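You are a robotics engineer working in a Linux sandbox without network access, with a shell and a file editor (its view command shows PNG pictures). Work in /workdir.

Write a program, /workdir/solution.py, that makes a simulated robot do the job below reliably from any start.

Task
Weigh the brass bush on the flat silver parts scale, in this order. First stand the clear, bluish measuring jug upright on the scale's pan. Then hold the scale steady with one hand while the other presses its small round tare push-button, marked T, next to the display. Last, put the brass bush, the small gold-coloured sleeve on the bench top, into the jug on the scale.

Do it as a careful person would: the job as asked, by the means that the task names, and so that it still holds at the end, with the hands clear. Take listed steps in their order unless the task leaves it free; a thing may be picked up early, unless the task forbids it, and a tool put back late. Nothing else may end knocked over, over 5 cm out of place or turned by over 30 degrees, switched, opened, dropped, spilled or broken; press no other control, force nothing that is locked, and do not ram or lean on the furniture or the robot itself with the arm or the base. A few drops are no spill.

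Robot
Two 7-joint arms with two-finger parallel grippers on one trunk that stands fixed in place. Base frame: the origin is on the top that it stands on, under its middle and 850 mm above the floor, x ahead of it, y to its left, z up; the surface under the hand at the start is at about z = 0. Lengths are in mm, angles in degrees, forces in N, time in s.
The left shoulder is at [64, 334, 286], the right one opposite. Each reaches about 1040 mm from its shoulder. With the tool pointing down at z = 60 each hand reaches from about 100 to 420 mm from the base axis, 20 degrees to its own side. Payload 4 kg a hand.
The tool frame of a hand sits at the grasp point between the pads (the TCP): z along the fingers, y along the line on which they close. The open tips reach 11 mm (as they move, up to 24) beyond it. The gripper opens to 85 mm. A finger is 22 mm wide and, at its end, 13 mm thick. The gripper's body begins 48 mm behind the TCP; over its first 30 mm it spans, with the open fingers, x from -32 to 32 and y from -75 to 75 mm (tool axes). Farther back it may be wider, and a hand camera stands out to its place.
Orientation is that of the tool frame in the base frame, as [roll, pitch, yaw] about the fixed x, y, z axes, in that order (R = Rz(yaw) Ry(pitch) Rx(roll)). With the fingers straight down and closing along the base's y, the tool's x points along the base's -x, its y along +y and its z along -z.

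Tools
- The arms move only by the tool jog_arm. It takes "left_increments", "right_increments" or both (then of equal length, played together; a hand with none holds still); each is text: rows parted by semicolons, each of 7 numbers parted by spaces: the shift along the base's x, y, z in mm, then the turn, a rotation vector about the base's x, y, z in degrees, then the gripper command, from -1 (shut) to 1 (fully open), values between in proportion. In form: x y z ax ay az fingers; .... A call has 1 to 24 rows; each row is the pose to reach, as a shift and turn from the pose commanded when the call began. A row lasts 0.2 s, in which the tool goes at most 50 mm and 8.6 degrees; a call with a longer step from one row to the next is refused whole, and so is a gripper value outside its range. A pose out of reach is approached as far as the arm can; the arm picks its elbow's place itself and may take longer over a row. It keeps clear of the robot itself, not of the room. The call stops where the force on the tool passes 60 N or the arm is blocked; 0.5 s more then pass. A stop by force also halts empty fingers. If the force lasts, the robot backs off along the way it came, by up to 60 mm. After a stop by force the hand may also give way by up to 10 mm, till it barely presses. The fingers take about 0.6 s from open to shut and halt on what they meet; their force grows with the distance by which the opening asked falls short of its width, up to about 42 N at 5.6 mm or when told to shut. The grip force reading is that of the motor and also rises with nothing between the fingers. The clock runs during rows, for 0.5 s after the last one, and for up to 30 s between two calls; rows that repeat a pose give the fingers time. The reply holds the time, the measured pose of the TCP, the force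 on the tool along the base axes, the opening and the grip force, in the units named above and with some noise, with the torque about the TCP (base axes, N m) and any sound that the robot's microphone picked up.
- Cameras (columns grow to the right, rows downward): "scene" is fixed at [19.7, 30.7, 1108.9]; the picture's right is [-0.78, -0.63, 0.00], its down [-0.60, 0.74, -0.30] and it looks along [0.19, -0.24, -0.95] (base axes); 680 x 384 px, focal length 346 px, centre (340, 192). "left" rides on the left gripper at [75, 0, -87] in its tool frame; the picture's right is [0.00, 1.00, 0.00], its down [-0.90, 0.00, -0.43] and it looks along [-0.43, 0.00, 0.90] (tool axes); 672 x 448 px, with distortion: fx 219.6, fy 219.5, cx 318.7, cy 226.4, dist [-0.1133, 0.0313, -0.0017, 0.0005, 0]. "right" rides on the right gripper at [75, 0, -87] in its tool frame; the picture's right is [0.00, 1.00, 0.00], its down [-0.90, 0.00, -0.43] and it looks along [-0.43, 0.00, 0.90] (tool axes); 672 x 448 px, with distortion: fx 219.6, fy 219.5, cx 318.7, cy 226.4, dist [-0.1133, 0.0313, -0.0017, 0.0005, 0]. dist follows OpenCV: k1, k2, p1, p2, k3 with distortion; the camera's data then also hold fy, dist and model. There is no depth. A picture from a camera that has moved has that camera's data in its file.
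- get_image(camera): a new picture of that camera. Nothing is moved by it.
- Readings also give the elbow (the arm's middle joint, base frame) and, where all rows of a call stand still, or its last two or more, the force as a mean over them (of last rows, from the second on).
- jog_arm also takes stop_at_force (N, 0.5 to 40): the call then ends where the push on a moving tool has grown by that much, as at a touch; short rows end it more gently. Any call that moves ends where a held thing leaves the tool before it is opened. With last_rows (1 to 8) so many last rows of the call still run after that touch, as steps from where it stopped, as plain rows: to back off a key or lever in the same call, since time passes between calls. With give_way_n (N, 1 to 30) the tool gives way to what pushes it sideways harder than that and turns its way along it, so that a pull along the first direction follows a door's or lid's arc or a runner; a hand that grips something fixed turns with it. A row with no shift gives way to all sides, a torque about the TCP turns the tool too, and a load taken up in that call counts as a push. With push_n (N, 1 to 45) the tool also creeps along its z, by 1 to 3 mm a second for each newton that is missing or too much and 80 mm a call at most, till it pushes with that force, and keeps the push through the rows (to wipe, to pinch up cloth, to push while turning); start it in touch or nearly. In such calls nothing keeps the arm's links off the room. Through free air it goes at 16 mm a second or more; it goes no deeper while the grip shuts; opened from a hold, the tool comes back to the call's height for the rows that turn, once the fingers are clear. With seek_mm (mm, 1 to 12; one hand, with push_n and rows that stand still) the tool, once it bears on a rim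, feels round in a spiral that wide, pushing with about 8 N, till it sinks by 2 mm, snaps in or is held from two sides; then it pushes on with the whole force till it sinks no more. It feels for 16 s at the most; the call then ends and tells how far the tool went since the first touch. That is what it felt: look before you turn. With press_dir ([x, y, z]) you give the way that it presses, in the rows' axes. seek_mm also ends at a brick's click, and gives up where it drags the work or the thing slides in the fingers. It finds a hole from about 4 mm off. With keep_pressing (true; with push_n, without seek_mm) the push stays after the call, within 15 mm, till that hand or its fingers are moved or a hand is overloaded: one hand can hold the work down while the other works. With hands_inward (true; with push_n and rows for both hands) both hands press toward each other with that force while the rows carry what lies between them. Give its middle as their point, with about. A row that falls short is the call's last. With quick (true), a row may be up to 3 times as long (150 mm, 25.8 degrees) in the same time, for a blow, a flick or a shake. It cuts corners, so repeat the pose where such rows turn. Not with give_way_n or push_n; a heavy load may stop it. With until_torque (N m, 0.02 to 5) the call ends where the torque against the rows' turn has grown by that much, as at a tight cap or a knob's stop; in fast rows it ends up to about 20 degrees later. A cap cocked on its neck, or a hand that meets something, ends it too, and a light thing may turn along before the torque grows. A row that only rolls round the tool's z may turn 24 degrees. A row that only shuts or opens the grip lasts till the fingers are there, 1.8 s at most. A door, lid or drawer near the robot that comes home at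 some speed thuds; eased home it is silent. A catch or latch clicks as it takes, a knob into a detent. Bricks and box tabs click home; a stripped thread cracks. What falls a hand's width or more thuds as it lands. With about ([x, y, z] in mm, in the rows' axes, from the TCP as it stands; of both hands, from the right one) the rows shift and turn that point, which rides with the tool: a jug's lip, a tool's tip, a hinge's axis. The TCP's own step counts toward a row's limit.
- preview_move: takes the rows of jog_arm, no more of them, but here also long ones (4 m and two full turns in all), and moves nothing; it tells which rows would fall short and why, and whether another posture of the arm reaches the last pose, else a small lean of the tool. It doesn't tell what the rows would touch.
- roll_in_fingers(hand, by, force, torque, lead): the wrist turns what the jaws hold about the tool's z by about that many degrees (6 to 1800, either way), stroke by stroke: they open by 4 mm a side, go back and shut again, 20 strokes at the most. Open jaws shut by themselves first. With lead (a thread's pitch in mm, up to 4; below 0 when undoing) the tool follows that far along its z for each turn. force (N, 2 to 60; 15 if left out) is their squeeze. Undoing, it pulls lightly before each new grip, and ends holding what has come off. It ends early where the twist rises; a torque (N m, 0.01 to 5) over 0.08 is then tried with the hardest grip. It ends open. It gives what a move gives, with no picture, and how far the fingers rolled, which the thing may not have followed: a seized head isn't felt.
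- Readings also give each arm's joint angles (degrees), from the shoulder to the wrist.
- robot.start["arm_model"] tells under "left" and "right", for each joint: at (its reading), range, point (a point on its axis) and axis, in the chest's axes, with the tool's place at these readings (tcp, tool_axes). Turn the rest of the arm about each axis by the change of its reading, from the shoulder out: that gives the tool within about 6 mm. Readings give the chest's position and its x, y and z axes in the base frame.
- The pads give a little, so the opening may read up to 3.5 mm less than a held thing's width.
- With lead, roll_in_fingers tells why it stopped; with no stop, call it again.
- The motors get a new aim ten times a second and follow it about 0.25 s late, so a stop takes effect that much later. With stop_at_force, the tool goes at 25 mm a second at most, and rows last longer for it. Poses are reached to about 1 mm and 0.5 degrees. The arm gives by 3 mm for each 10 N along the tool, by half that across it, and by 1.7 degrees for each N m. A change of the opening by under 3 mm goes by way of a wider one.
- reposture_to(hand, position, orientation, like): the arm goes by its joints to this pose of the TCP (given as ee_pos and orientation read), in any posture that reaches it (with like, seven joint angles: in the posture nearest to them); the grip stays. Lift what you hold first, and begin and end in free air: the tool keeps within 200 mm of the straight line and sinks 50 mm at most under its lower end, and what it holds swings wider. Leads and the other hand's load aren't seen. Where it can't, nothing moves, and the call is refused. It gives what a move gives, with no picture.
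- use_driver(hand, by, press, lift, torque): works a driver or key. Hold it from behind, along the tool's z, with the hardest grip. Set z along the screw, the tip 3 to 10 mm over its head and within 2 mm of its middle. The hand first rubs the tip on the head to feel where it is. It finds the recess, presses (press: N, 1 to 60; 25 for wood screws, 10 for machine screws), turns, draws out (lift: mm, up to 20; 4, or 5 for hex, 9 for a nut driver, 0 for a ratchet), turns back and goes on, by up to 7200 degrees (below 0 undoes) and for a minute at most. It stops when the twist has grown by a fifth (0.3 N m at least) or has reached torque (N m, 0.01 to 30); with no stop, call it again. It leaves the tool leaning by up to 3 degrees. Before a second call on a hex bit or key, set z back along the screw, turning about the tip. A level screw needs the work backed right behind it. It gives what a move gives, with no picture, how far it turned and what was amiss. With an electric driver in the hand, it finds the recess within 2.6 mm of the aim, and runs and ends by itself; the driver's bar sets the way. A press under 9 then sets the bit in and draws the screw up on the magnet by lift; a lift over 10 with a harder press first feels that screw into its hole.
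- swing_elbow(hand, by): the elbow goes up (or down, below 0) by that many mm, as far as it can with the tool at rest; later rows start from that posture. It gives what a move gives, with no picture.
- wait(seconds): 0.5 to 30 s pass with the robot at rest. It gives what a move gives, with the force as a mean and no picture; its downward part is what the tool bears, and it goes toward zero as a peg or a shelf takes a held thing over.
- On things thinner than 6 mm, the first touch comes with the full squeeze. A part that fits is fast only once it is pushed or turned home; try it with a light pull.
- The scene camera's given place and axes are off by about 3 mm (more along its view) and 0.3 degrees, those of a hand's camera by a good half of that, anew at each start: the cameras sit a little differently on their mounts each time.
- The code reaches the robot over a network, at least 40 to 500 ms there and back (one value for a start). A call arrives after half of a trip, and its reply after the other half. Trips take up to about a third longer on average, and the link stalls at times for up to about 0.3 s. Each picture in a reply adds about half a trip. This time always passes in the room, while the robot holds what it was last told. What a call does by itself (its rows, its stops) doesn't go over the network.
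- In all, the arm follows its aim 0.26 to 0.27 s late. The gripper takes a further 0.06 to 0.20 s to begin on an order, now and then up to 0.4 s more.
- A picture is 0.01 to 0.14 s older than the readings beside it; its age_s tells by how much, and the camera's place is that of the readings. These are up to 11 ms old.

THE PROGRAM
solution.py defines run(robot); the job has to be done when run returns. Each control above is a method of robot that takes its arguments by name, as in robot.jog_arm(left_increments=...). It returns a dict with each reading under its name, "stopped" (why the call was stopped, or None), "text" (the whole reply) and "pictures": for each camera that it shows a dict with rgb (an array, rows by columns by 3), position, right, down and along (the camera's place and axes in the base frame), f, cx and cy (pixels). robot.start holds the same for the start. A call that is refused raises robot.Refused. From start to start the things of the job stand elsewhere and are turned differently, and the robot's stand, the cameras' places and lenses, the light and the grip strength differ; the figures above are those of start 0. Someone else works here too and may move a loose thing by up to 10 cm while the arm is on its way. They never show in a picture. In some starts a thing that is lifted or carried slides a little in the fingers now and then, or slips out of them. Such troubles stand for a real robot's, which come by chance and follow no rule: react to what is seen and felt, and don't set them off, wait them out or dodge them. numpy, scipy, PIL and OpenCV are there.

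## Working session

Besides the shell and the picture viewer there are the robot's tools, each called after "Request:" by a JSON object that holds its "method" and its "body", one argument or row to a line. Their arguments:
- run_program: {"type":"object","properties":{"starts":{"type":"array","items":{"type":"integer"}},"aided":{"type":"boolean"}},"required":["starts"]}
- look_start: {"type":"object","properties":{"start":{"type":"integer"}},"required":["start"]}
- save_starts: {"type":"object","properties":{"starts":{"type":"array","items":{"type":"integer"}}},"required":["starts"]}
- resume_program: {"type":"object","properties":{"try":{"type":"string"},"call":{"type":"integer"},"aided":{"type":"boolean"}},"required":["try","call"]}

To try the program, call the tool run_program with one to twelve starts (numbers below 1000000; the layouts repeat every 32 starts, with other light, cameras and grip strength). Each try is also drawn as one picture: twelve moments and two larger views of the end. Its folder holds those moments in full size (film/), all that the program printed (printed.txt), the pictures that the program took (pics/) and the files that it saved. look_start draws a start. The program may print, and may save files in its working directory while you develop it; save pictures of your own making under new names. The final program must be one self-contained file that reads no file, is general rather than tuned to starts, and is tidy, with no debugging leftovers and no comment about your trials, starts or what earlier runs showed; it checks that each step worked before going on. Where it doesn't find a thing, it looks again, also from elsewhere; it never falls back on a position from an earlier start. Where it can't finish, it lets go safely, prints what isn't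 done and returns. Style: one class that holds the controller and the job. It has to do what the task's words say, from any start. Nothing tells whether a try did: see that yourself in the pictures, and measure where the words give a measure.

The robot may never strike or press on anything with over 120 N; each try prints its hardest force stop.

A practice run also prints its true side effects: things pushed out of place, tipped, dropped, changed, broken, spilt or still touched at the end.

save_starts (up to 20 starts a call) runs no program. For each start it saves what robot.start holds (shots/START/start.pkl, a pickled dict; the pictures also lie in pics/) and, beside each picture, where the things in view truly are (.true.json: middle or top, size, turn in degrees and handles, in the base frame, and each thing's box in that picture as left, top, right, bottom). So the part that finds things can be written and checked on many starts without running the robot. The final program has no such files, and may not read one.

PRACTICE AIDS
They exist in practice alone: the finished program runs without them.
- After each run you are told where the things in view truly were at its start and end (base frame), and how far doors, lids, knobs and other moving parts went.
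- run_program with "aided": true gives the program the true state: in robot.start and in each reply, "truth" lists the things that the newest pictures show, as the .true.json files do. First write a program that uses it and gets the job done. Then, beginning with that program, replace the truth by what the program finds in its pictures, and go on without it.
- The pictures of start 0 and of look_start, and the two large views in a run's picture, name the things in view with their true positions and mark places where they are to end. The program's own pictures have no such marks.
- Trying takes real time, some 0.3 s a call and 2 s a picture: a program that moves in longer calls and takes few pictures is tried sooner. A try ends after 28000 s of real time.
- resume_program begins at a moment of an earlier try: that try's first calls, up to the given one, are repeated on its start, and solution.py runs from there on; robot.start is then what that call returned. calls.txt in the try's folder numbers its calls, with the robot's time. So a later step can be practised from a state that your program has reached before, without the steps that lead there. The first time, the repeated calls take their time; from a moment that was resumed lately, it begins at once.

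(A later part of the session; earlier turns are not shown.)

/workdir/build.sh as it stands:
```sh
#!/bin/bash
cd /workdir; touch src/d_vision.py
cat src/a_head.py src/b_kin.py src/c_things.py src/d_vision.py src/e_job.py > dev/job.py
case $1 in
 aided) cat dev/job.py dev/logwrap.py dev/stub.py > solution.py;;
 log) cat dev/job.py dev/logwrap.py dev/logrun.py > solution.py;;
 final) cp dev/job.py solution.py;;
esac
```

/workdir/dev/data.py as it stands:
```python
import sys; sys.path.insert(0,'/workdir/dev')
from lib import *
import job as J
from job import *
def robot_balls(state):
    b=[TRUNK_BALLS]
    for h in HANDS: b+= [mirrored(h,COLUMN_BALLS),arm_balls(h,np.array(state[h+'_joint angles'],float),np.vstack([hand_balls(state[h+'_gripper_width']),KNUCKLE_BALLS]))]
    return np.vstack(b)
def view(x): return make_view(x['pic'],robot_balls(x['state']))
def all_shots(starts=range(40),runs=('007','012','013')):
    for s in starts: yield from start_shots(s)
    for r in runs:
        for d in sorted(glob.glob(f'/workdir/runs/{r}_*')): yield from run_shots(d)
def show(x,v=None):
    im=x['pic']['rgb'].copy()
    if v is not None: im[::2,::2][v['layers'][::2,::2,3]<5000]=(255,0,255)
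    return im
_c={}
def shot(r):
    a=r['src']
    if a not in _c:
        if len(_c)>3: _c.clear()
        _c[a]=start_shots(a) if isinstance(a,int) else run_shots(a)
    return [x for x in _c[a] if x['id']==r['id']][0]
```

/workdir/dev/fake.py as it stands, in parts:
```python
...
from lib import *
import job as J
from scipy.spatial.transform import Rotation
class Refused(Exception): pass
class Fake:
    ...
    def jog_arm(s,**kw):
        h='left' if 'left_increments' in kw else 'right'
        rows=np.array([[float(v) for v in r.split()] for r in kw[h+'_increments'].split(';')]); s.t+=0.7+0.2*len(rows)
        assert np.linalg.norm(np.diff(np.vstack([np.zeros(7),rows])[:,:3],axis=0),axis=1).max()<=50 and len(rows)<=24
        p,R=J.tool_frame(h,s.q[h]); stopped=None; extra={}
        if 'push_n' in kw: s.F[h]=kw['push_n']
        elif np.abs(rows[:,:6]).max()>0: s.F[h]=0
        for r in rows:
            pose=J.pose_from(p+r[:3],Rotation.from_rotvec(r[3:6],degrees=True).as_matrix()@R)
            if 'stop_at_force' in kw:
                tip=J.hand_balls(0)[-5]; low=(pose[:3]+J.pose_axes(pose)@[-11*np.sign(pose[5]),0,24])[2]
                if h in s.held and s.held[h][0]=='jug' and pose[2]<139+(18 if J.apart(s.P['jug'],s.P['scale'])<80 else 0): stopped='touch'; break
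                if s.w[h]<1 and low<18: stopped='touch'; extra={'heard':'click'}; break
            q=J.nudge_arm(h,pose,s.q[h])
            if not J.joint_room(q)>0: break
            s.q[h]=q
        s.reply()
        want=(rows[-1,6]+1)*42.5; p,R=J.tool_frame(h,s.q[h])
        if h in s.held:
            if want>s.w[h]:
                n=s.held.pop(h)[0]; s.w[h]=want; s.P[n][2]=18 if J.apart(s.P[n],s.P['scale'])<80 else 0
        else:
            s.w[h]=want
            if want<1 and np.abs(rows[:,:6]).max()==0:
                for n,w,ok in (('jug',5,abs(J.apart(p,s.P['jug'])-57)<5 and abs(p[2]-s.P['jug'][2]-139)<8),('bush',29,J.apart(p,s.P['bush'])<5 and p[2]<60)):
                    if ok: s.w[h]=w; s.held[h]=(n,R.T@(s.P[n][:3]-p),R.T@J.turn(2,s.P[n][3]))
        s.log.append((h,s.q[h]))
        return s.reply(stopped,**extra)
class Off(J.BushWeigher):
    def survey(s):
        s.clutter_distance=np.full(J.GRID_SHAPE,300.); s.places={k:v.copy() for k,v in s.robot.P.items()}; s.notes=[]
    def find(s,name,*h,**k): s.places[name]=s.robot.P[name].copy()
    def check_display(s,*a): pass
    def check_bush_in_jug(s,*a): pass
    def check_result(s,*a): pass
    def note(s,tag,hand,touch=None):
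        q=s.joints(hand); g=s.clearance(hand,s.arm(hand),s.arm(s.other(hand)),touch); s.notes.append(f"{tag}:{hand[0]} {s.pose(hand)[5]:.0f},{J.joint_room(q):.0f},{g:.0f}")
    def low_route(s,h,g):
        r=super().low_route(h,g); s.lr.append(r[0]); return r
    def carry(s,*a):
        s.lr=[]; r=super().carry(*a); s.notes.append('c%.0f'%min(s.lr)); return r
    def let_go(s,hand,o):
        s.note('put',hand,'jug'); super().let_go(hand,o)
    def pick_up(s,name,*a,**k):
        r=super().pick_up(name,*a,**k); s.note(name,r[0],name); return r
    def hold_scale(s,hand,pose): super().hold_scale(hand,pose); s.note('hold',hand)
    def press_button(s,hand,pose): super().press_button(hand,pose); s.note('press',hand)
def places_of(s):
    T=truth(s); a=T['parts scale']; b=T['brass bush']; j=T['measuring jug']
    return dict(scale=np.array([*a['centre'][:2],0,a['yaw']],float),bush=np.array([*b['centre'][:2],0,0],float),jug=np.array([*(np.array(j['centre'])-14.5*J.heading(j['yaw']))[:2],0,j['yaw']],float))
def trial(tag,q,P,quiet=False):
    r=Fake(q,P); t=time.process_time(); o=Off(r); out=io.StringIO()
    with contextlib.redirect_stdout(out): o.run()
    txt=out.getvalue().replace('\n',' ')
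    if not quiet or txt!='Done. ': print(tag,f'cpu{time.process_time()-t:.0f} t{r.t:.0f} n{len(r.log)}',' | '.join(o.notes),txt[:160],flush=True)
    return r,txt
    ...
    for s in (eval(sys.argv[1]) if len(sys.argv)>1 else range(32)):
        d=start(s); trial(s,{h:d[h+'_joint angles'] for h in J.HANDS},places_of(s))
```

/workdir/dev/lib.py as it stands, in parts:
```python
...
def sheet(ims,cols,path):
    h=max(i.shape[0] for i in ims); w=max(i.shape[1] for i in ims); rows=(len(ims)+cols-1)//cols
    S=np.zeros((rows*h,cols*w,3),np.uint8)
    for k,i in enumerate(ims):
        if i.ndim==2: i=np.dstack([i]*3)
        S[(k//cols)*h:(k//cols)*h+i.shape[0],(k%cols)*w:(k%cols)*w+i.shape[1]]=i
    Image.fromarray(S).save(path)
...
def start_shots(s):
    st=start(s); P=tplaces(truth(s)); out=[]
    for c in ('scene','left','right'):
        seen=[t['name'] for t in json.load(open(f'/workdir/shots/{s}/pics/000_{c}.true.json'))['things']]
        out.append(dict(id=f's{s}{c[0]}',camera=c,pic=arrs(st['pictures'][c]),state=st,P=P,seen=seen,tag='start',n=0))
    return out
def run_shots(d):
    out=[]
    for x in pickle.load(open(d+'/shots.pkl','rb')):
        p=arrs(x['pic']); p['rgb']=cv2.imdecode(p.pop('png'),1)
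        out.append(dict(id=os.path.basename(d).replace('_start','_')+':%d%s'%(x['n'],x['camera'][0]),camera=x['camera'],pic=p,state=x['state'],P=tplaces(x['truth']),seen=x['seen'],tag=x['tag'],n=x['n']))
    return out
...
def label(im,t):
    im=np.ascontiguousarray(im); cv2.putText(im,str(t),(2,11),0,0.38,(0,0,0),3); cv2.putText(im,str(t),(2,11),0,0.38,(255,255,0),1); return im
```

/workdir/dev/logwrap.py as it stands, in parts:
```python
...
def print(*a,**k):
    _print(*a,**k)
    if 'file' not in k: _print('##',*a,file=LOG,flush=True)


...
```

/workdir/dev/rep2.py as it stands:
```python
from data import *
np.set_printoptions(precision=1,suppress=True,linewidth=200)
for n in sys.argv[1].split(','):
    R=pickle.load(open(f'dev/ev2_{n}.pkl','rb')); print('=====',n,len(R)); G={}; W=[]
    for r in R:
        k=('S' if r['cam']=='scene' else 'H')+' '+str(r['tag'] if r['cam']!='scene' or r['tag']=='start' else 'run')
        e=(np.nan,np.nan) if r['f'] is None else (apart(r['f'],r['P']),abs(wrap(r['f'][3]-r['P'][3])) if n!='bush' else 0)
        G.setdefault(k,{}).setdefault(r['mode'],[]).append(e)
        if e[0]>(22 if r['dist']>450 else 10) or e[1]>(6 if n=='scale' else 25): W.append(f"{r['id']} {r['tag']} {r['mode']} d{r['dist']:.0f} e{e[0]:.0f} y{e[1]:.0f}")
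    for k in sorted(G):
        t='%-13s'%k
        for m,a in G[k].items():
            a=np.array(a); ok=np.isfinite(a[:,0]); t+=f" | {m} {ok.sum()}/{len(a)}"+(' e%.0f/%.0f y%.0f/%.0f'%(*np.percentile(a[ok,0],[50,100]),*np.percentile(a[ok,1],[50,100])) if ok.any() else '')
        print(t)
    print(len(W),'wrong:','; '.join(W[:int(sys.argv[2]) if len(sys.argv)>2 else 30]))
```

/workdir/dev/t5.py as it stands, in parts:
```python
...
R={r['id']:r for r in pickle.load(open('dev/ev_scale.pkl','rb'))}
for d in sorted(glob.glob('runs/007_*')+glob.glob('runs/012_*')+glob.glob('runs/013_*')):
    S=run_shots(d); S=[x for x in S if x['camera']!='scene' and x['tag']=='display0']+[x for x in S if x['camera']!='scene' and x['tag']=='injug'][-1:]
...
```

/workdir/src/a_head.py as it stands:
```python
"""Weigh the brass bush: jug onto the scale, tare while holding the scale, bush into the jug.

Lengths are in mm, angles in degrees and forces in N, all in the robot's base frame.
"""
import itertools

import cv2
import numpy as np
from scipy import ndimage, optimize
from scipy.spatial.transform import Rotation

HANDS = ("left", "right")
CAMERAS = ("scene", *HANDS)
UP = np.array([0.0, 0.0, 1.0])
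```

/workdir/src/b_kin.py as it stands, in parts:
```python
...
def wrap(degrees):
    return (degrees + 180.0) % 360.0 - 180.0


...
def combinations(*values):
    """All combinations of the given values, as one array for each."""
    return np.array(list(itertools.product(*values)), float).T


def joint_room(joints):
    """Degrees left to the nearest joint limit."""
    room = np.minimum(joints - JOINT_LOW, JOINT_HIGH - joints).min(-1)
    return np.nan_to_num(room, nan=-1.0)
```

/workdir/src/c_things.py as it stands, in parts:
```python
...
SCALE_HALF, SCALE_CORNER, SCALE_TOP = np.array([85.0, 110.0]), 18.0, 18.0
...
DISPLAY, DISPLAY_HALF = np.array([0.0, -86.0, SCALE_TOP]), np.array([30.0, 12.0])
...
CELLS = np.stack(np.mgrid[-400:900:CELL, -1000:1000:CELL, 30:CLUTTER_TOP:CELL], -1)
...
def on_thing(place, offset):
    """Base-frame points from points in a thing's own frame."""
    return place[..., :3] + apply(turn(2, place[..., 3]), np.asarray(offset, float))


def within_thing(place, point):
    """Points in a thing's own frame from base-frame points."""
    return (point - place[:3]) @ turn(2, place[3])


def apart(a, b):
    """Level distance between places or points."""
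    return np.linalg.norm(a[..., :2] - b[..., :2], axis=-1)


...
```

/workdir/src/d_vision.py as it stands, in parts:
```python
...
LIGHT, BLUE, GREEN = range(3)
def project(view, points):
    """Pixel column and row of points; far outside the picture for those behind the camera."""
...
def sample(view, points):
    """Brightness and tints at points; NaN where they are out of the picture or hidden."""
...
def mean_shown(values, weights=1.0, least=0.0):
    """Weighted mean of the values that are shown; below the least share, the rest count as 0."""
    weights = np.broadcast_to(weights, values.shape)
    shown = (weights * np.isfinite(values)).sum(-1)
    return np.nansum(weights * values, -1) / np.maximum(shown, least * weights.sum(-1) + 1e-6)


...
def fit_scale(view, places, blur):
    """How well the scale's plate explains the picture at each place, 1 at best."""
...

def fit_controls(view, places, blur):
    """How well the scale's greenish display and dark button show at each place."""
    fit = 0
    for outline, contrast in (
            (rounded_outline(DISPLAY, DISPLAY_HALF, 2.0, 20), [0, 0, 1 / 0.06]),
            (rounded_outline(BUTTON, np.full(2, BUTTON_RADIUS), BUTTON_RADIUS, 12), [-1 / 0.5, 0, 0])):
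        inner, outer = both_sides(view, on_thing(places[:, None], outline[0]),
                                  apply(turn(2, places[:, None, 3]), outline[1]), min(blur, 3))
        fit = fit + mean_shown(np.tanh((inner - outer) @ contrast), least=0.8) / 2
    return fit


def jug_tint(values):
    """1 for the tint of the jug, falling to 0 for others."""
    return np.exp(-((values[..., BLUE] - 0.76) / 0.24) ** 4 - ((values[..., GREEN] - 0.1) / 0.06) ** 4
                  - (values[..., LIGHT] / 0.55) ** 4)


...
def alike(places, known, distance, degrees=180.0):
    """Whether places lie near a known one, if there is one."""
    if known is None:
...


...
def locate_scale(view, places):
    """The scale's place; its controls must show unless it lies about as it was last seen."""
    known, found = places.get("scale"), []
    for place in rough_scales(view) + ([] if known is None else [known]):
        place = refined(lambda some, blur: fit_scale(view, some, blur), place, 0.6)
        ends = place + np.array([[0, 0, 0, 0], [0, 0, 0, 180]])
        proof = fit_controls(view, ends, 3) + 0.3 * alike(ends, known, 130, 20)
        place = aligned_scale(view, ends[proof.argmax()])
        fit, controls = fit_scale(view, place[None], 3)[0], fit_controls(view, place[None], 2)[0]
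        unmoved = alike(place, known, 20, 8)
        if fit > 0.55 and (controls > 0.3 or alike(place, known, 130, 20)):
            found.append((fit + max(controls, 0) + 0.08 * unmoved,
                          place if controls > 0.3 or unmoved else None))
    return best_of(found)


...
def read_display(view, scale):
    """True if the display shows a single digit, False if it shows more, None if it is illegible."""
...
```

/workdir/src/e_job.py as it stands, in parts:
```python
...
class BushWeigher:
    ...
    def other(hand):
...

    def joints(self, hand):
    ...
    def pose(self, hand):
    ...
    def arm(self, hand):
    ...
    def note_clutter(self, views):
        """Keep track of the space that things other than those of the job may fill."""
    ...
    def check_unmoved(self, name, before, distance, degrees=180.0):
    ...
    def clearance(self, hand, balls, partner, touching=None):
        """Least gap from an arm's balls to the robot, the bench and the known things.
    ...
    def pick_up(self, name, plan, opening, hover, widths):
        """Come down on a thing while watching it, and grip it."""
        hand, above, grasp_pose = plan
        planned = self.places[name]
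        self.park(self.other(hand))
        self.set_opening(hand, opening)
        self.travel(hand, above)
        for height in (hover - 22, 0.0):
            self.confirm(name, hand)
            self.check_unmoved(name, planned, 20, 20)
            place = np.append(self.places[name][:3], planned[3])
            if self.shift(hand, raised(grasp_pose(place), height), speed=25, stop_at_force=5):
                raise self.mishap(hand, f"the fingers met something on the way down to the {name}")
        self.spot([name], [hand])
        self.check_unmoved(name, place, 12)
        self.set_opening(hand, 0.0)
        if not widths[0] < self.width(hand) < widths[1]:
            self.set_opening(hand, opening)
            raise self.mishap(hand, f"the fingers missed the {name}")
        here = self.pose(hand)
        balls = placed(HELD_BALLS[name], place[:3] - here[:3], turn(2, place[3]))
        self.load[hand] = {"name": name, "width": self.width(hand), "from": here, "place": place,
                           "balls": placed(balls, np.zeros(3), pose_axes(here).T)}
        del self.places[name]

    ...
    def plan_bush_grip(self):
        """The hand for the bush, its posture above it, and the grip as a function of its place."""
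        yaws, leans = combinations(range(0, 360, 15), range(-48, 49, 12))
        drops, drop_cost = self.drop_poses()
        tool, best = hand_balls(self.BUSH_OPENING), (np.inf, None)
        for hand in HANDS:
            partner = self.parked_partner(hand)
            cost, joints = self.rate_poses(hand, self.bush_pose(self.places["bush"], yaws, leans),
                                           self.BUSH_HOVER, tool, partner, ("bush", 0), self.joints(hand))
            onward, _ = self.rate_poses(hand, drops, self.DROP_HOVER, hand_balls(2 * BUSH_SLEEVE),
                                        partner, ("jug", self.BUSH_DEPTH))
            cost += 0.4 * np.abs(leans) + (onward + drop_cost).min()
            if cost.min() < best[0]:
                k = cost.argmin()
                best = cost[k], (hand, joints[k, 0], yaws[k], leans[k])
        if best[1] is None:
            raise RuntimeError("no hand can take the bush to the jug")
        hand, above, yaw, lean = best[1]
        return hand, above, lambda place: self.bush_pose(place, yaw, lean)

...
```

```bash
cd /workdir && python - <<'E'
s=open('src/e_job.py').read()
s=s.replace("self.check_unmoved(name, planned, 20, 20)",'self.check_unmoved(name, planned, 20, 20 if name == "jug" else 180)')
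open('src/e_job.py','w').write(s)
s=open('dev/fake.py').read()
i=s.index('class Off'); j=s.index('def places_of')
s=s[:i]+'''class Off(J.BushWeigher):
    views=None
    def spot(s,names,cams):
        for n in names:
            if not any(v[0]==n for v in s.robot.held.values()): s.places[n]=s.robot.P[n].copy(); s.lost.discard(n)
        if s.clutter_distance is None:
            s.notes=[]; s.clutter_distance=np.full(J.CELLS.shape[:3],300.)
            if s.views: s.note_clutter(s.views)
        return True
    def display_is_zero(s): return True
    def note(s,tag,hand,touch=None):
        q=s.joints(hand); g=s.clearance(hand,s.arm(hand),s.arm(s.other(hand)),touch); s.notes.append(f"{tag}:{hand[0]} {s.pose(hand)[5]:.0f},{J.joint_room(q):.0f},{g:.0f}")
    def low_route(s,h,g):
        r=super().low_route(h,g); s.lr.append(r[0]); return r
    def carry(s,*a):
        s.lr=[]; r=super().carry(*a); s.notes.append('c%.0f'%min(s.lr)); return r
    def forget_load(s,hand):
        s.note('put',hand,('jug',62)); super().forget_load(hand)
    def pick_up(s,name,plan,*a,**k):
        super().pick_up(name,plan,*a,**k); s.note(name,plan[0])
    def hold_scale(s,hand,pose): super().hold_scale(hand,pose); s.note('hold' if J.within_thing(s.places['scale'],pose[:3])[1]<0 else 'REAR',hand)
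    def press_button(s,hand,pose): super().press_button(hand,pose); s.note('press',hand)
'''+s[j:]
s=s.replace("pose[2]<139+","pose[2]<133+").replace("[2]-139)","[2]-133)")
s=s.replace("def trial(tag,q,P,quiet=False):","def trial(tag,q,P,quiet=False,views=None):").replace("o=Off(r);","o=Off(r); o.views=views;")
s=s.replace("for h in J.HANDS},places_of(s))","for h in J.HANDS},places_of(s),views=[view(x) for x in start_shots(s)] if len(sys.argv)>2 else None)").replace("import job as J","import job as J\nfrom data import view")
open('dev/fake.py','w').write(s)
E
sleep 420; cat /tmp/ev2.txt; ls -la dev/ev2_*
```

```text
-rw-r--r-- 1 agent agent 399599 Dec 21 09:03 dev/ev2_bush.pkl
```

```bash
cd /workdir; for i in $(seq 56); do pgrep -f ev2.py >/dev/null || break; sleep 10; done; cat /tmp/ev2.txt; ls -la dev/ev2_*
```

```text
-rw-r--r-- 1 agent agent 399599 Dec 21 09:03 dev/ev2_bush.pkl
-rw-r--r-- 1 agent agent 409871 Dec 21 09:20 dev/ev2_jug.pkl
-rw-r--r-- 1 agent agent 465332 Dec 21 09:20 dev/ev2_scale.pkl
```

```bash
cd /workdir; export OMP_NUM_THREADS=1 OPENBLAS_NUM_THREADS=1; ./build.sh log; python dev/rep2.py scale,jug 45
```

```text
===== scale 2195
H bush        | none 6/29 e2/4 y1/1 | same 15/29 e3/5 y0/1 | moved 6/29 e2/4 y1/1
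H display0    | none 33/44 e2/7 y0/2 | same 44/44 e2/6 y0/2 | moved 33/44 e2/7 y0/2
H end         | none 19/44 e5/729 y1/174 | same 27/44 e5/714 y1/100 | moved 19/44 e5/714 y1/100
H held        | none 3/23 e3/7 y0/1 | same 7/23 e3/10 y1/1 | moved 3/23 e3/7 y0/1
H injug       | none 14/22 e2/3 y0/1 | same 22/22 e2/5 y1/2 | moved 14/22 e2/3 y0/1
H jug         | none 43/73 e2/7 y0/1 | same 57/73 e2/11 y0/1 | moved 43/73 e2/7 y0/1
H parked      | none 15/47 e6/917 y1/175
H pregrip     | none 3/26 e3/6 y1/2 | same 3/26 e3/6 y1/2 | moved 3/26 e3/6 y1/2
H prerelease  | none 17/22 e1/5 y0/1 | same 22/22 e2/4 y0/2 | moved 17/22 e1/5 y0/1
H scale       | none 49/66 e2/7 y0/2 | same 65/66 e2/7 y0/2 | moved 50/66 e2/7 y0/2
H start       | none 56/64 e3/724 y0/172 | same 64/64 e3/724 y0/172 | moved 56/64 e3/724 y0/172
S run         | none 210/271 e6/816 y0/100 | same 250/271 e6/816 y0/90 | moved 208/271 e6/816 y0/100
S start       | none 32/32 e5/11 y0/1 | same 32/32 e5/11 y0/1 | moved 32/32 e5/11 y0/1
54 wrong: s0l start none d498 e714 y163; s0l start same d498 e714 y163; s0l start moved d498 e714 y163; s8l start none d567 e688 y86; s8l start same d567 e688 y86; s8l start moved d567 e688 y86; s9l start none d512 e644 y72; s9l start same d512 e644 y72; s9l start moved d512 e644 y72; s15l start none d541 e724 y172; s15l start same d541 e724 y172; s15l start moved d541 e724 y172; s16l start none d486 e614 y135; s16l start same d486 e614 y135; s16l start moved d486 e614 y135; s23l start none d532 e677 y99; s23l start same d532 e677 y99; s23l start moved d532 e677 y99; s30l start none d521 e696 y97; s30l start moved d521 e696 y97; 007_0:48s bush same d1127 e19 y6; 012_3:79r end none d661 e714 y100; 012_3:79r end same d661 e714 y100; 012_3:79r end moved d661 e714 y100; 012_4:17s scale none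 d1044 e692 y57; 012_4:17s scale same d1044 e692 y57; 012_4:17s scale moved d1044 e692 y57; 012_4:23s jug none d1044 e691 y55; 012_4:23s jug same d1044 e691 y55; 012_4:23s jug moved d1044 e691 y55; 012_4:56s bush none d1044 e692 y57; 012_4:56s bush same d1044 e692 y57; 012_4:56s bush moved d1044 e692 y57; 012_4:65s jug none d1044 e691 y57; 012_4:65s jug same d1044 e691 y57; 012_4:65s jug moved d1044 e691 y57; 012_4:73s injug none d1044 e692 y57; 012_4:73s injug same d1044 e692 y57; 012_4:73s injug moved d1044 e692 y57; 012_5:10s jug none d1095 e816 y90; 012_5:10s jug same d1095 e816 y90; 012_5:10s jug moved d1095 e816 y90; 012_5:36s scale none d1095 e816 y90; 012_5:36s scale same d1095 e816 y90; 012_5:36s scale moved d1095 e816 y90
===== jug 2033
H bush        | none 0/29 | same 0/29 | moved 0/29
H display0    | none 5/44 e1/3 y3/147 | same 14/44 e1/3 y1/6 | moved 14/44 e2/3 y2/13
H end         | none 13/44 e3/7 y3/6 | same 19/44 e3/12 y3/6 | moved 15/44 e3/7 y2/6
H held        | none 0/11 | same 0/11 | moved 0/11
H injug       | none 11/22 e1/4 y1/3 | same 21/22 e2/4 y1/3 | moved 19/22 e2/4 y1/3
H jug         | none 27/73 e2/4 y1/176 | same 71/73 e2/6 y1/3 | moved 64/73 e2/6 y1/9
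H parked      | none 12/47 e2/6 y2/6
H pregrip     | none 3/26 e1/2 y1/2 | same 14/26 e2/4 y2/8 | moved 13/26 e2/5 y2/7
H prerelease  | none 6/22 e1/4 y2/163 | same 21/22 e1/6 y1/6 | moved 18/22 e2/22 y3/10
H scale       | none 5/45 e2/3 y3/150 | same 15/45 e2/14 y1/5 | moved 15/45 e2/13 y2/9
H start       | none 37/64 e3/8 y2/11 | same 55/64 e3/8 y1/8 | moved 51/64 e3/8 y2/13
S run         | none 141/250 e5/16 y1/179 | same 194/250 e6/16 y1/6 | moved 167/250 e5/16 y1/8
S start       | none 27/32 e5/12 y1/4 | same 31/32 e5/14 y0/4 | moved 30/32 e5/14 y1/5
9 wrong: 007_1:57s bush none d1535 e3 y179; 012_8:25r scale same d279 e14 y0; 012_8:25r scale moved d279 e13 y3; 013_12:72l prerelease moved d187 e22 y3; 013_13:22l prerelease none d246 e4 y163; 013_16:56r jug none d308 e1 y176; 013_19:37l scale none d219 e2 y150; 013_19:50l display0 none d220 e2 y147; 013_19:78l prerelease none d186 e1 y90
```

```bash
cd /workdir; export OMP_NUM_THREADS=1 OPENBLAS_NUM_THREADS=1; cat > dev/t7.py <<'E'
from data import *
R=pickle.load(open('dev/ev2_scale.pkl','rb')); ims=[]; seen=set()
for r in R:
    if r['f'] is None or apart(r['f'],r['P'])<22 or (r['src'],r['cam']) in seen: continue
    seen.add((r['src'],r['cam'])); x=shot(r); v=view(x); f=r['f']
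    a=np.mgrid[150:-150:-1.5,-130:130:1.5]; X=on_thing(f,np.dstack([a[1],a[0],18+0*a[0]]))
    rgb=cv2.remap(x['pic']['rgb'],project(v,X).astype(np.float32),None,cv2.INTER_LINEAR)
    m=np.isnan(sample(v,X)[...,0]); rgb[::3,::3][m[::3,::3]]=(255,0,255)
    ims.append(label(rgb,'%s %.2f %.2f'%(r['id'][-8:],fit_scale(v,f[None],3)[0],fit_controls(v,f[None],2)[0]))); print(r['id'],r['mode'],f.round())
sheet(ims,8,'dev/a.png')
E
python dev/t7.py
```

```text
s0l none [553. 555.   0.  96.]
s8l none [480. 431.   0. 182.]
s9l none [527. 471.   0. 181.]
s15l none [546. 646.   0.  94.]
s16l none [550. 443.   0.  91.]
s23l none [478. 623.   0. 182.]
s30l none [528. 471.   0. 187.]
012_3:79r none [-167. -737.    0.  353.]
012_4:17s none [-22. 559.   0. 181.]
012_5:10s none [ 717. -534.    0.    0.]
013_15:100r none [ 357. -891.    0.  180.]
013_18:59s none [-34. 545.   0. 184.]
013_19:55r none [-174. -736.    0.  359.]
013_20:60l none [562. 459.   0.  92.]
```

View /workdir/dev/a.png

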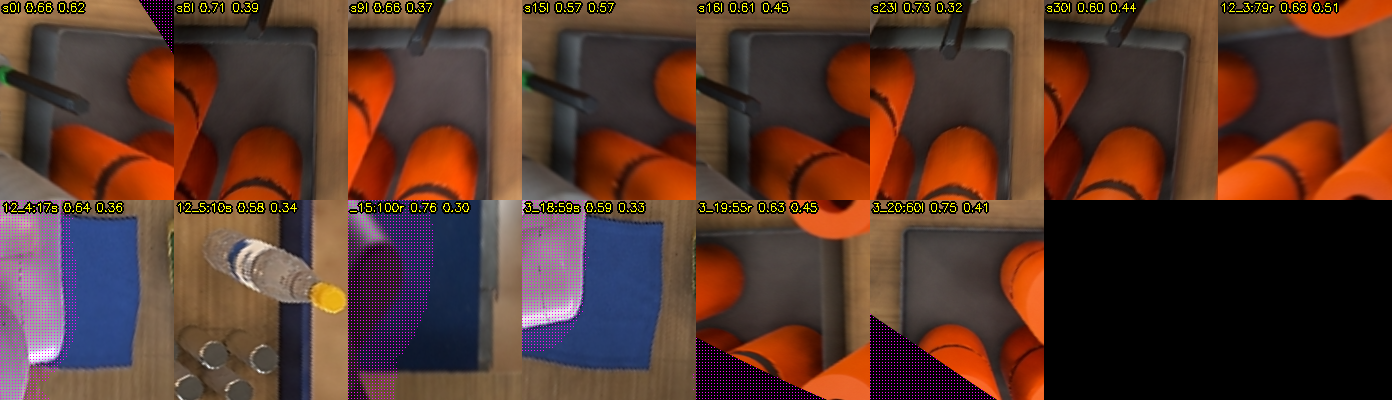

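```bash
cd /workdir; export OMP_NUM_THREADS=1 OPENBLAS_NUM_THREADS=1; cat > dev/t8.py <<'E'
from data import *
np.set_printoptions(precision=2,suppress=True,linewidth=200)
R=pickle.load(open('dev/ev2_scale.pkl','rb')); T=[];F=[]
a=np.mgrid[-75:76:15,-100:101:20].reshape(2,-1); G=np.c_[a.T,np.full(a.shape[1],18)]
b=np.mgrid[-26:27:4,-9:10:3].reshape(2,-1); D=DISPLAY+np.c_[b.T,0*b[0]]
for r in R:
    if r['f'] is None or r['mode']!='same' and apart(r['f'],r['P'])<22 or r['mode']=='moved': continue
    x=shot(r); v=view(x); f=r['f']; s=sample(v,on_thing(f,G)); d=sample(v,on_thing(f,D))
    ok=np.isfinite(s[:,0]); s=s[ok]
    silver=(s[:,1]>0.15)&(s[:,1]<0.7)&(s[:,0]>-0.7)|(jug_tint(s)>0.5)
    dm=np.nanmedian(d,0) if np.isfinite(d[:,0]).mean()>0.5 else np.full(3,np.nan)
    row=[silver.mean(),ok.mean(),*np.median(s,0),*dm,fit_scale(v,f[None],3)[0],fit_controls(v,f[None],2)[0]]
    (T if apart(f,r['P'])<22 else F).append((row,r['id'],r['tag']))
t=np.array([x[0] for x in T]); print('silver shown L B G | dL dB dG | fit ctl'); print(np.nanpercentile(t,[0,1,5,50,95,99,100],axis=0))
c=t[t[:,-1]>0.3]; print(np.nanpercentile(c,[0,1,5,50,95,99,100],axis=0))
for x in sorted(T,key=lambda x:x[0][0])[:10]: print('T',np.array(x[0]),x[1:])
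seen=set()
for x in F:
    if x[1][:6] not in seen: print('F',np.array(x[0]),x[1:]); seen.add(x[1][:6])
E
python dev/t8.py
```

```text
silver shown L B G | dL dB dG | fit ctl
[[ 0.66  0.03 -0.65  0.21 -0.   -0.97 -0.61  0.04  0.55 -0.08]
 [ 0.74  0.13 -0.48  0.32  0.02 -0.25  0.41  0.07  0.58  0.  ]
 [ 0.91  0.36 -0.33  0.35  0.03 -0.15  0.44  0.08  0.74  0.  ]
 [ 1.    0.95  0.11  0.48  0.06  0.09  0.5   0.12  0.9   0.61]
 [ 1.    1.    0.6   0.71  0.09  0.27  0.85  0.14  0.96  0.83]
 [ 1.    1.    0.72  0.83  0.1   0.3   0.92  0.15  0.99  0.89]
 [ 1.    1.    0.72  0.88  0.11  0.33  0.98  0.16  0.99  0.92]]
[[ 0.66  0.11 -0.6   0.21  0.01 -0.26  0.35  0.07  0.55  0.3 ]
 [ 0.82  0.22 -0.4   0.32  0.02 -0.18  0.42  0.08  0.63  0.31]
 [ 0.93  0.48 -0.22  0.35  0.03 -0.1   0.44  0.08  0.76  0.34]
 [ 1.    0.97  0.15  0.47  0.06  0.11  0.5   0.12  0.9   0.68]
 [ 1.    1.    0.64  0.67  0.08  0.28  0.72  0.14  0.96  0.84]
 [ 1.    1.    0.72  0.8   0.09  0.3   0.89  0.15  0.99  0.89]
 [ 1.    1.    0.72  0.87  0.11  0.33  0.93  0.16  0.99  0.92]]
T [0.66 0.99 0.1  0.69 0.08 0.07 0.55 0.12 0.77 0.47] ('012_6:73l', 'bush')
T [ 0.71  0.42 -0.5   0.35  0.07 -0.06  0.44  0.14  0.91  0.23] ('013_14:40r', 'scale')
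T [ 0.71  0.42 -0.46  0.35  0.07  0.02  0.45  0.14  0.93  0.24] ('013_14:53r', 'display0')
T [0.71 0.79 0.25 0.68 0.08 0.27 0.56 0.11 0.64 0.59] ('012_5:34l', 'scale')
T [0.71 0.8  0.26 0.68 0.07 0.27 0.55 0.11 0.63 0.62] ('012_5:47l', 'display0')
T [ 0.73  0.94 -0.06  0.88  0.1  -0.13  0.98  0.13  0.95  0.01] ('012_8:44l', 'scale')
T [ 0.75  0.94 -0.05  0.85  0.1  -0.11  0.96  0.13  0.87  0.08] ('012_8:57l', 'display0')
T [ 0.75  0.13 -0.65  0.49  0.02   nan   nan   nan  0.57  0.  ] ('013_12:63l', 'held')
T [0.77 0.71 0.34 0.6  0.05 0.05 0.55 0.13 0.83 0.81] ('013_15:65l', 'display0')
T [0.78 0.71 0.34 0.6  0.04 0.03 0.55 0.13 0.82 0.79] ('013_15:52l', 'scale')
F [ 0.41  1.   -0.62  0.41 -0.03 -0.36 -2.38 -0.03  0.66  0.62] ('s0l', 'start')
F [ 0.35  1.   -0.7   0.45 -0.02 -0.37 -2.2  -0.08  0.71  0.39] ('s8l', 'start')
F [ 0.37  1.   -0.66  0.39 -0.04 -0.22 -2.68  0.1   0.66  0.37] ('s9l', 'start')
F [ 0.11  1.   -0.8   0.4  -0.05 -0.47 -2.19 -0.11  0.57  0.57] ('s15l', 'start')
F [ 0.18  1.   -0.77  0.45 -0.03 -0.52 -2.   -0.13  0.61  0.45] ('s16l', 'start')
F [ 0.49  1.   -0.59  0.41 -0.04 -0.   -2.52  0.09  0.73  0.32] ('s23l', 'start')
F [ 0.12  1.   -0.75  0.39 -0.05 -0.14 -2.46  0.05  0.6   0.44] ('s30l', 'start')
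F [ 0.04  1.   -0.8   0.29 -0.06 -0.06 -2.55  0.01  0.68  0.51] ('012_3:79r', 'end')
F [ 0.05  0.63 -0.7   1.5   0.15 -0.76  1.49  0.14  0.64  0.36] ('012_4:17s', 'scale')
F [ 0.47  1.   -0.28  0.42  0.01 -0.54  0.49  0.05  0.58  0.34] ('012_5:10s', 'jug')
F [ 0.14  0.63 -1.2   1.49  0.14 -1.54  1.44  0.13  0.76  0.3 ] ('013_15:100r', 'parked')
F [ 0.04  0.8  -0.71  1.47  0.14 -0.81  1.46  0.15  0.59  0.33] ('013_18:59s', 'bush')
F [ 0.34  0.98 -0.69  0.43 -0.03 -0.36 -2.39 -0.08  0.63  0.45] ('013_19:55r', 'parked')
F [ 0.37  0.93 -0.66  0.43 -0.01 -0.13 -2.7   0.02  0.75  0.41] ('013_20:60l', 'parked')
```

```bash
cd /workdir; export OMP_NUM_THREADS=1 OPENBLAS_NUM_THREADS=1; python - <<'E'
import sys; sys.path.insert(0,'dev')
from data import *
np.set_printoptions(precision=2,suppress=True,linewidth=200)
R=pickle.load(open('dev/ev_jug.pkl','rb')); W=[];T={}
for r in R:
    if r['P'][2]>25 or r['camz']<188: continue
    for f in r['found']:
        if apart(f[1],r['P'])>25: W.append((round(f[0],2),round(f[2],2),r['id'],int(apart(f[1],r['P']))))
    g=[f for f in r['found'] if apart(f[1],r['P'])<20]
    if g and (r['tag']=='start' or r['tag'] in('jug','injug') and r['cam']!='scene'):
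        f=max(g,key=lambda f:f[0]); T.setdefault((r['tag'],r['cam']=='scene'),[]).append((f[0],f[2],abs(wrap(f[1][3]-r['P'][3]))))
print([(float(a),float(b),c,d) for a,b,c,d in sorted(W)[::-1][:12]])
for k,a in T.items():
    a=np.array(a); print(k,len(a),'fit',np.percentile(a[:,0],[0,5,20,50]),'handle',np.percentile(a[:,1],[0,5,20,50]),'handle when yaw bad',a[a[:,2]>20,1],'fit',a[a[:,2]>20,0])
E
```

```text
[(0.62, 0.29, '012_5:48r', 52), (0.55, 0.36, '013_12:72l', 29), (0.51, 0.28, '013_16:109r', 132), (0.5, 0.7, '007_2:46l', 60), (0.5, 0.21, '012_5:35r', 53), (0.49, 0.85, '013_21:48r', 36), (0.47, 0.3, '013_17:92l', 132), (0.47, 0.27, '007_1:55l', 57), (0.46, 0.45, '012_6:48r', 47), (0.46, 0.29, '007_1:42l', 59), (0.46, 0.22, '007_2:33l', 98), (0.45, 0.85, '013_21:61r', 35)]
('start', True) 39 fit [0.53 0.64 0.77 0.81] handle [0.31 0.32 0.69 0.99] handle when yaw bad [0.32 0.38 0.32] fit [0.82 0.81 0.9 ]
('start', False) 72 fit [0.39 0.58 0.72 0.83] handle [0.15 0.2  0.36 0.77] handle when yaw bad [0.26 0.24 0.23 0.22 0.24 0.36 0.47 0.2  0.15 0.19 0.2 ] fit [0.94 0.76 0.74 0.85 0.68 0.76 0.5  0.59 0.63 0.95 0.63]
('jug', False) 71 fit [0.4  0.6  0.65 0.74] handle [0.15 0.21 0.3  0.48] handle when yaw bad [0.23 0.21 0.43 0.25 0.28 0.45 0.44 0.27 0.38 0.5  0.29 0.35 0.3  0.48 0.26 0.28 0.49 0.2  0.21 0.5  0.24 0.48 0.4 ] fit [0.84 0.86 0.77 0.89 0.8  0.67 0.4  0.59 0.67 0.62 0.79 0.79 0.74 0.79 0.67 0.73 0.8  0.85 0.84 0.8  0.67 0.75 0.8 ]
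('injug', False) 22 fit [0.51 0.57 0.69 0.74] handle [0.29 0.4  0.42 0.53] handle when yaw bad [0.29] fit [0.51]
```

```bash
cd /workdir; export OMP_NUM_THREADS=1 OPENBLAS_NUM_THREADS=1; python - <<'E'
s=open('src/d_vision.py').read()
s=s.replace('''def fit_controls(''','''def silver_share(view, place):
    """How much of the scale's top looks like silver, or like the jug in front of it."""
    x, y = combinations(range(-75, 76, 15), range(-100, 101, 20))
    values = sample(view, on_thing(place, np.c_[x, y, SCALE_TOP + 0 * x]))
    silver = (np.abs(values[:, BLUE] - 0.45) < 0.3) & (values[:, LIGHT] > -0.7)
    return mean_shown(np.maximum(silver, jug_tint(values)))


def fit_controls(''')
s=s.replace('''        if fit > 0.55 and (controls > 0.3 or alike(place, known, 130, 20)):
''','''        if (fit > 0.55 and silver_share(view, place) > 0.6
                and (controls > 0.3 or alike(place, known, 130, 20))):
''')
open('src/d_vision.py','w').write(s)
E
./build.sh log; cat > dev/t9.py <<'E'
from data import *
R=pickle.load(open('dev/ev2_jug.pkl','rb'))
print('jug not fresh at start',[s for s in range(32) if not any(r['f'] is not None for r in R if r['src']==s and r['mode']=='none')])
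for d in sorted(glob.glob('runs/007_*')+glob.glob('runs/012_*')+glob.glob('runs/013_*')):
    S=run_shots(d); t=d[5:]+' '; k=max(i for i,x in enumerate(S) if x['tag']=='display0')
    for i,x in enumerate(S):
        if 'scale' not in x['P']: continue
        r=read_display(view(x),x['P']['scale']+[3,-3,0,1])
        c={True:'0',False:'N',None:'.'}[r]; c=c if x['camera']!='scene' else c.replace('0','o').replace('N','n')
        t+=('[' if i==k-1 else '')+c+(']' if i==k else '')
    print(t)
E
python dev/t9.py
```

```text
jug not fresh at start [2]
007_start0 oo.o.o.nN..[N.]....n.nn.N
007_start1 oo.ooo.o0.N.NNn[00].......n.N
007_start2 oo.o0.N.NNn[00]o.o....n.N
012_start10 oo0o....N..[N.]..nNnNnn..
012_start3 oo0o.o.nNN.[..].0o.o.nn..
012_start4 oo.o.....N.[.0]n..0.N....
012_start5 oo0.0oNn...[..]..nNnNnn..
012_start6 oo0..o.nNN.[00]..oo0o.o.nn..
012_start7 oo0o0.N.N..[N.].N.NnNnnNN
012_start8 oo.ooo.o...n..n[..]n.nn.nN.N.n..
012_start9 oo.o0oNnN.n[N.]n.....n...n.nn.N
013_start11 oo.0o.00o0Nn.N.[.0]...o..o..0o0Nn.Nn.N
013_start12 oo0o..0o0Nn..n[..]o...........NnN.
013_start13 oo.....0.NN.NNn[.0]o.....0.0N.Nn.N
013_start14 oo..o.....N.N.n[0.]..............N.n.N
013_start15 oo..o.oo..o..0oNN....[..]...n..Nn.Nn..n..
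013_start16 oo..o.o..oo.o.oo.o..0.NN...n[..]n..n...n..n.Nn.N
013_start17 oo..o......n.N.[00]...oo..o..0.0N.N.n.N
013_start18 oo..o..0.NNnNNn[00]o............n..
013_start19 oo.0o.00o.NnNNn[00]...o..0o0Nn..n..
013_start20 oo.0o000o0NnNN.[00]...o...o..nNNnNN
013_start21 oo..o.....0o0Nn.N..[N.]......N.NN......
```

```bash
cd /workdir && export OMP_NUM_THREADS=1 OPENBLAS_NUM_THREADS=1 && (python dev/fake.py "range(16)" v > /tmp/a.txt 2>&1 & python dev/fake.py "range(16,32)" v > /tmp/b.txt 2>&1; wait); cat /tmp/a.txt /tmp/b.txt
```

```text
0 cpu6 t130 n59 jug:r -0,19,117 | c0 | put:r -0,33,79 | REAR:r -34,41,22 | press:l -24,54,27 | bush:r -0,53,41 | c9 | put:r -0,16,87 Done. 
1 cpu5 t120 n56 jug:r 0,29,119 | c0 | put:r -0,28,123 | hold:r -15,48,37 | press:l 44,36,46 | bush:r -0,26,61 | c10 | put:r -0,19,96 Done. 
2 cpu4 t125 n56 jug:r 0,16,96 | c1 | put:r -0,21,122 | hold:r -15,37,37 | press:l 55,60,43 | bush:r -0,13,61 | c10 | put:r 0,15,96 Done. 
3 cpu5 t123 n54 jug:r -0,29,24 | c6 | put:r -0,22,67 | hold:r -24,17,49 | press:l 44,25,50 | bush:l -0,53,42 | c3 | put:l 10,36,99 Done. 
4 cpu5 t119 n54 jug:l 0,18,108 | c0 | put:l 0,24,67 | hold:r 34,18,32 | press:l 44,18,49 | bush:l -12,40,28 | c10 | put:l -0,43,96 Done. 
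5 cpu5 t124 n58 jug:r 0,28,35 | c0 | put:r -0,45,37 | hold:r -34,45,33 | press:l 55,20,30 | bush:r -12,38,23 | c11 | put:r 0,54,96 Done. 
6 cpu5 t132 n59 jug:l 0,25,24 | c3 | put:l 0,15,83 | hold:l 55,21,34 | press:r 44,28,34 | bush:l 12,14,59 | c6 | put:l -20,11,98 Done. 
7 cpu5 t117 n55 jug:l -0,56,79 | c0 | put:l 0,27,84 | REAR:r -34,39,22 | press:l -24,53,29 | bush:r -0,48,48 | c9 | put:r -0,15,92 Done. 
8 cpu6 t128 n58 jug:r 14,21,121 | c7 | put:r 14,17,64 | REAR:r -34,17,37 | press:l -24,50,35 | bush:l -0,35,44 | c9 | put:l 0,51,58 Done. 
9 cpu7 t122 n56 jug:l -0,43,34 | c1 | put:l -0,35,98 | REAR:r -24,20,35 | press:l -24,55,32 | bush:r -24,57,18 | c9 | put:r -0,13,96 Done. 
10 cpu6 t137 n61 jug:l 0,57,114 | c5 | put:l 0,22,121 | REAR:l -24,35,35 | press:r -24,39,27 | bush:r 48,22,21 | c14 | put:r -0,55,96 Done. 
11 cpu6 t134 n56 jug:r -0,14,65 | c3 | put:r 0,27,65 | hold:r -15,37,26 | press:l -24,41,37 | bush:r -12,27,32 | c10 | put:r -0,32,96 Done. 
12 cpu6 t107 n50 jug:r -0,40,79 | c0 | put:r 0,61,91 | hold:l -15,25,37 | press:r -34,60,28 | bush:l -0,61,52 | c10 | put:l -0,27,96 Done. 
13 cpu10 t126 n57 jug:l -0,53,59 | c0 | put:l -0,32,81 | hold:r -24,39,37 | press:l 55,18,23 | bush:r -0,58,43 | c10 | put:r -0,44,96 Done. 
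14 cpu7 t123 n54 jug:r 0,53,53 | c2 | put:r -0,16,49 | hold:r -24,20,49 | press:l 44,24,50 | bush:l -12,24,59 | c9 | put:l 0,54,43 Done. 
15 cpu6 t127 n58 jug:r -0,29,141 | c11 | put:r -0,32,68 | REAR:r 44,22,24 | press:l -15,44,16 | bush:l -0,23,61 | c9 | put:l 0,24,77 Done. 
16 cpu5 t128 n58 jug:r -0,21,124 | c5 | put:r -0,26,73 | REAR:l -24,42,35 | press:r 55,19,35 | bush:r -12,63,27 | c9 | put:r -0,18,96 Done. 
17 cpu5 t133 n60 jug:l -0,12,70 | c0 | put:l -0,53,93 | hold:l -24,60,37 | press:r -24,40,37 | bush:l -24,27,32 | c12 | put:l 0,49,96 Done. 
18 cpu5 t115 n51 jug:l -0,18,114 | c4 | put:l -0,41,41 | hold:r 44,17,45 | press:l -15,43,35 | bush:l 12,50,46 | c9 | put:l -0,39,80 Done. 
19 cpu5 t119 n56 jug:r -0,55,113 | c0 | put:r 0,20,111 | hold:r -15,22,38 | press:l 44,36,51 | bush:l 12,26,55 | c9 | put:l -0,61,96 Done. 
20 cpu6 t126 n60 jug:l 14,43,36 | c1 | put:l 14,22,141 | hold:r 34,20,32 | press:l -24,40,41 | bush:r -12,26,36 | c9 | put:r 0,18,96 Done. 
21 cpu6 t126 n57 jug:l -0,42,65 | c0 | put:l 0,43,63 | REAR:r 44,26,40 | press:l -24,49,35 | bush:r 0,51,44 | c9 | put:r -0,25,73 Done. 
22 cpu6 t115 n55 jug:r -0,24,57 | c0 | put:r -0,26,114 | hold:r -15,42,38 | press:l 44,45,40 | bush:r -0,35,61 | c3 | put:r -10,19,113 Done. 
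23 cpu5 t133 n57 jug:l -0,45,14 | c10 | put:l -0,21,105 | REAR:r 44,23,25 | press:l -15,43,35 | bush:r -24,53,30 | c8 | put:r -0,28,96 Done. 
24 cpu7 t132 n56 jug:l -0,47,60 | c0 | put:l -0,22,96 | REAR:l -34,42,22 | press:r -24,54,26 | bush:r -24,51,42 | c8 | put:r 0,45,96 Done. 
25 cpu6 t127 n57 jug:r -0,32,73 | c16 | put:r -0,26,98 | hold:r -15,38,38 | press:l 44,51,38 | bush:r -24,19,42 | c3 | put:r -10,15,108 Done. 
26 cpu6 t118 n54 jug:l -0,17,108 | c0 | put:l -0,50,111 | hold:r 44,19,42 | press:l -24,34,46 | bush:l 12,42,59 | c9 | put:l -0,48,96 Done. 
27 cpu5 t123 n57 jug:l -0,28,140 | c11 | put:l 0,59,136 | hold:r 44,15,38 | press:l -24,54,46 | bush:l 24,26,53 | c8 | put:l -0,62,96 Done. 
28 cpu6 t124 n56 jug:r 0,57,90 | c0 | put:r -0,41,64 | hold:l -24,45,50 | press:r 66,55,19 | bush:l -12,50,48 | c3 | put:l 0,26,96 Done. 
29 cpu7 t119 n53 jug:r -0,51,162 | c7 | put:r -0,23,70 | hold:r -24,38,49 | press:l 44,35,50 | bush:l -0,44,37 | c10 | put:l -0,59,96 Done. 
30 cpu5 t140 n63 jug:r 0,17,78 | c7 | put:r 0,20,120 | hold:l -34,43,26 | press:r 66,14,19 | bush:r 0,45,39 | c3 | put:r -10,14,106 Done. 
31 cpu6 t136 n59 jug:r -0,52,85 | c0 | put:r 0,21,56 | hold:r -24,23,40 | press:l 44,31,48 | bush:r -24,19,42 | c27 | put:r -10,16,109 Done. 
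```

```bash
cd /workdir && sed -i 's/cost += 0.4 \* np.abs(leans) + (onward + drop_cost).min()/cost += 0.2 * np.abs(leans) + (leans \/ 9) ** 2 + (onward + drop_cost).min()/' src/e_job.py && ./build.sh log && grep -n "leans / 9" solution.py
```

```text
1302:            cost += 0.2 * np.abs(leans) + (leans / 9) ** 2 + (onward + drop_cost).min()
```

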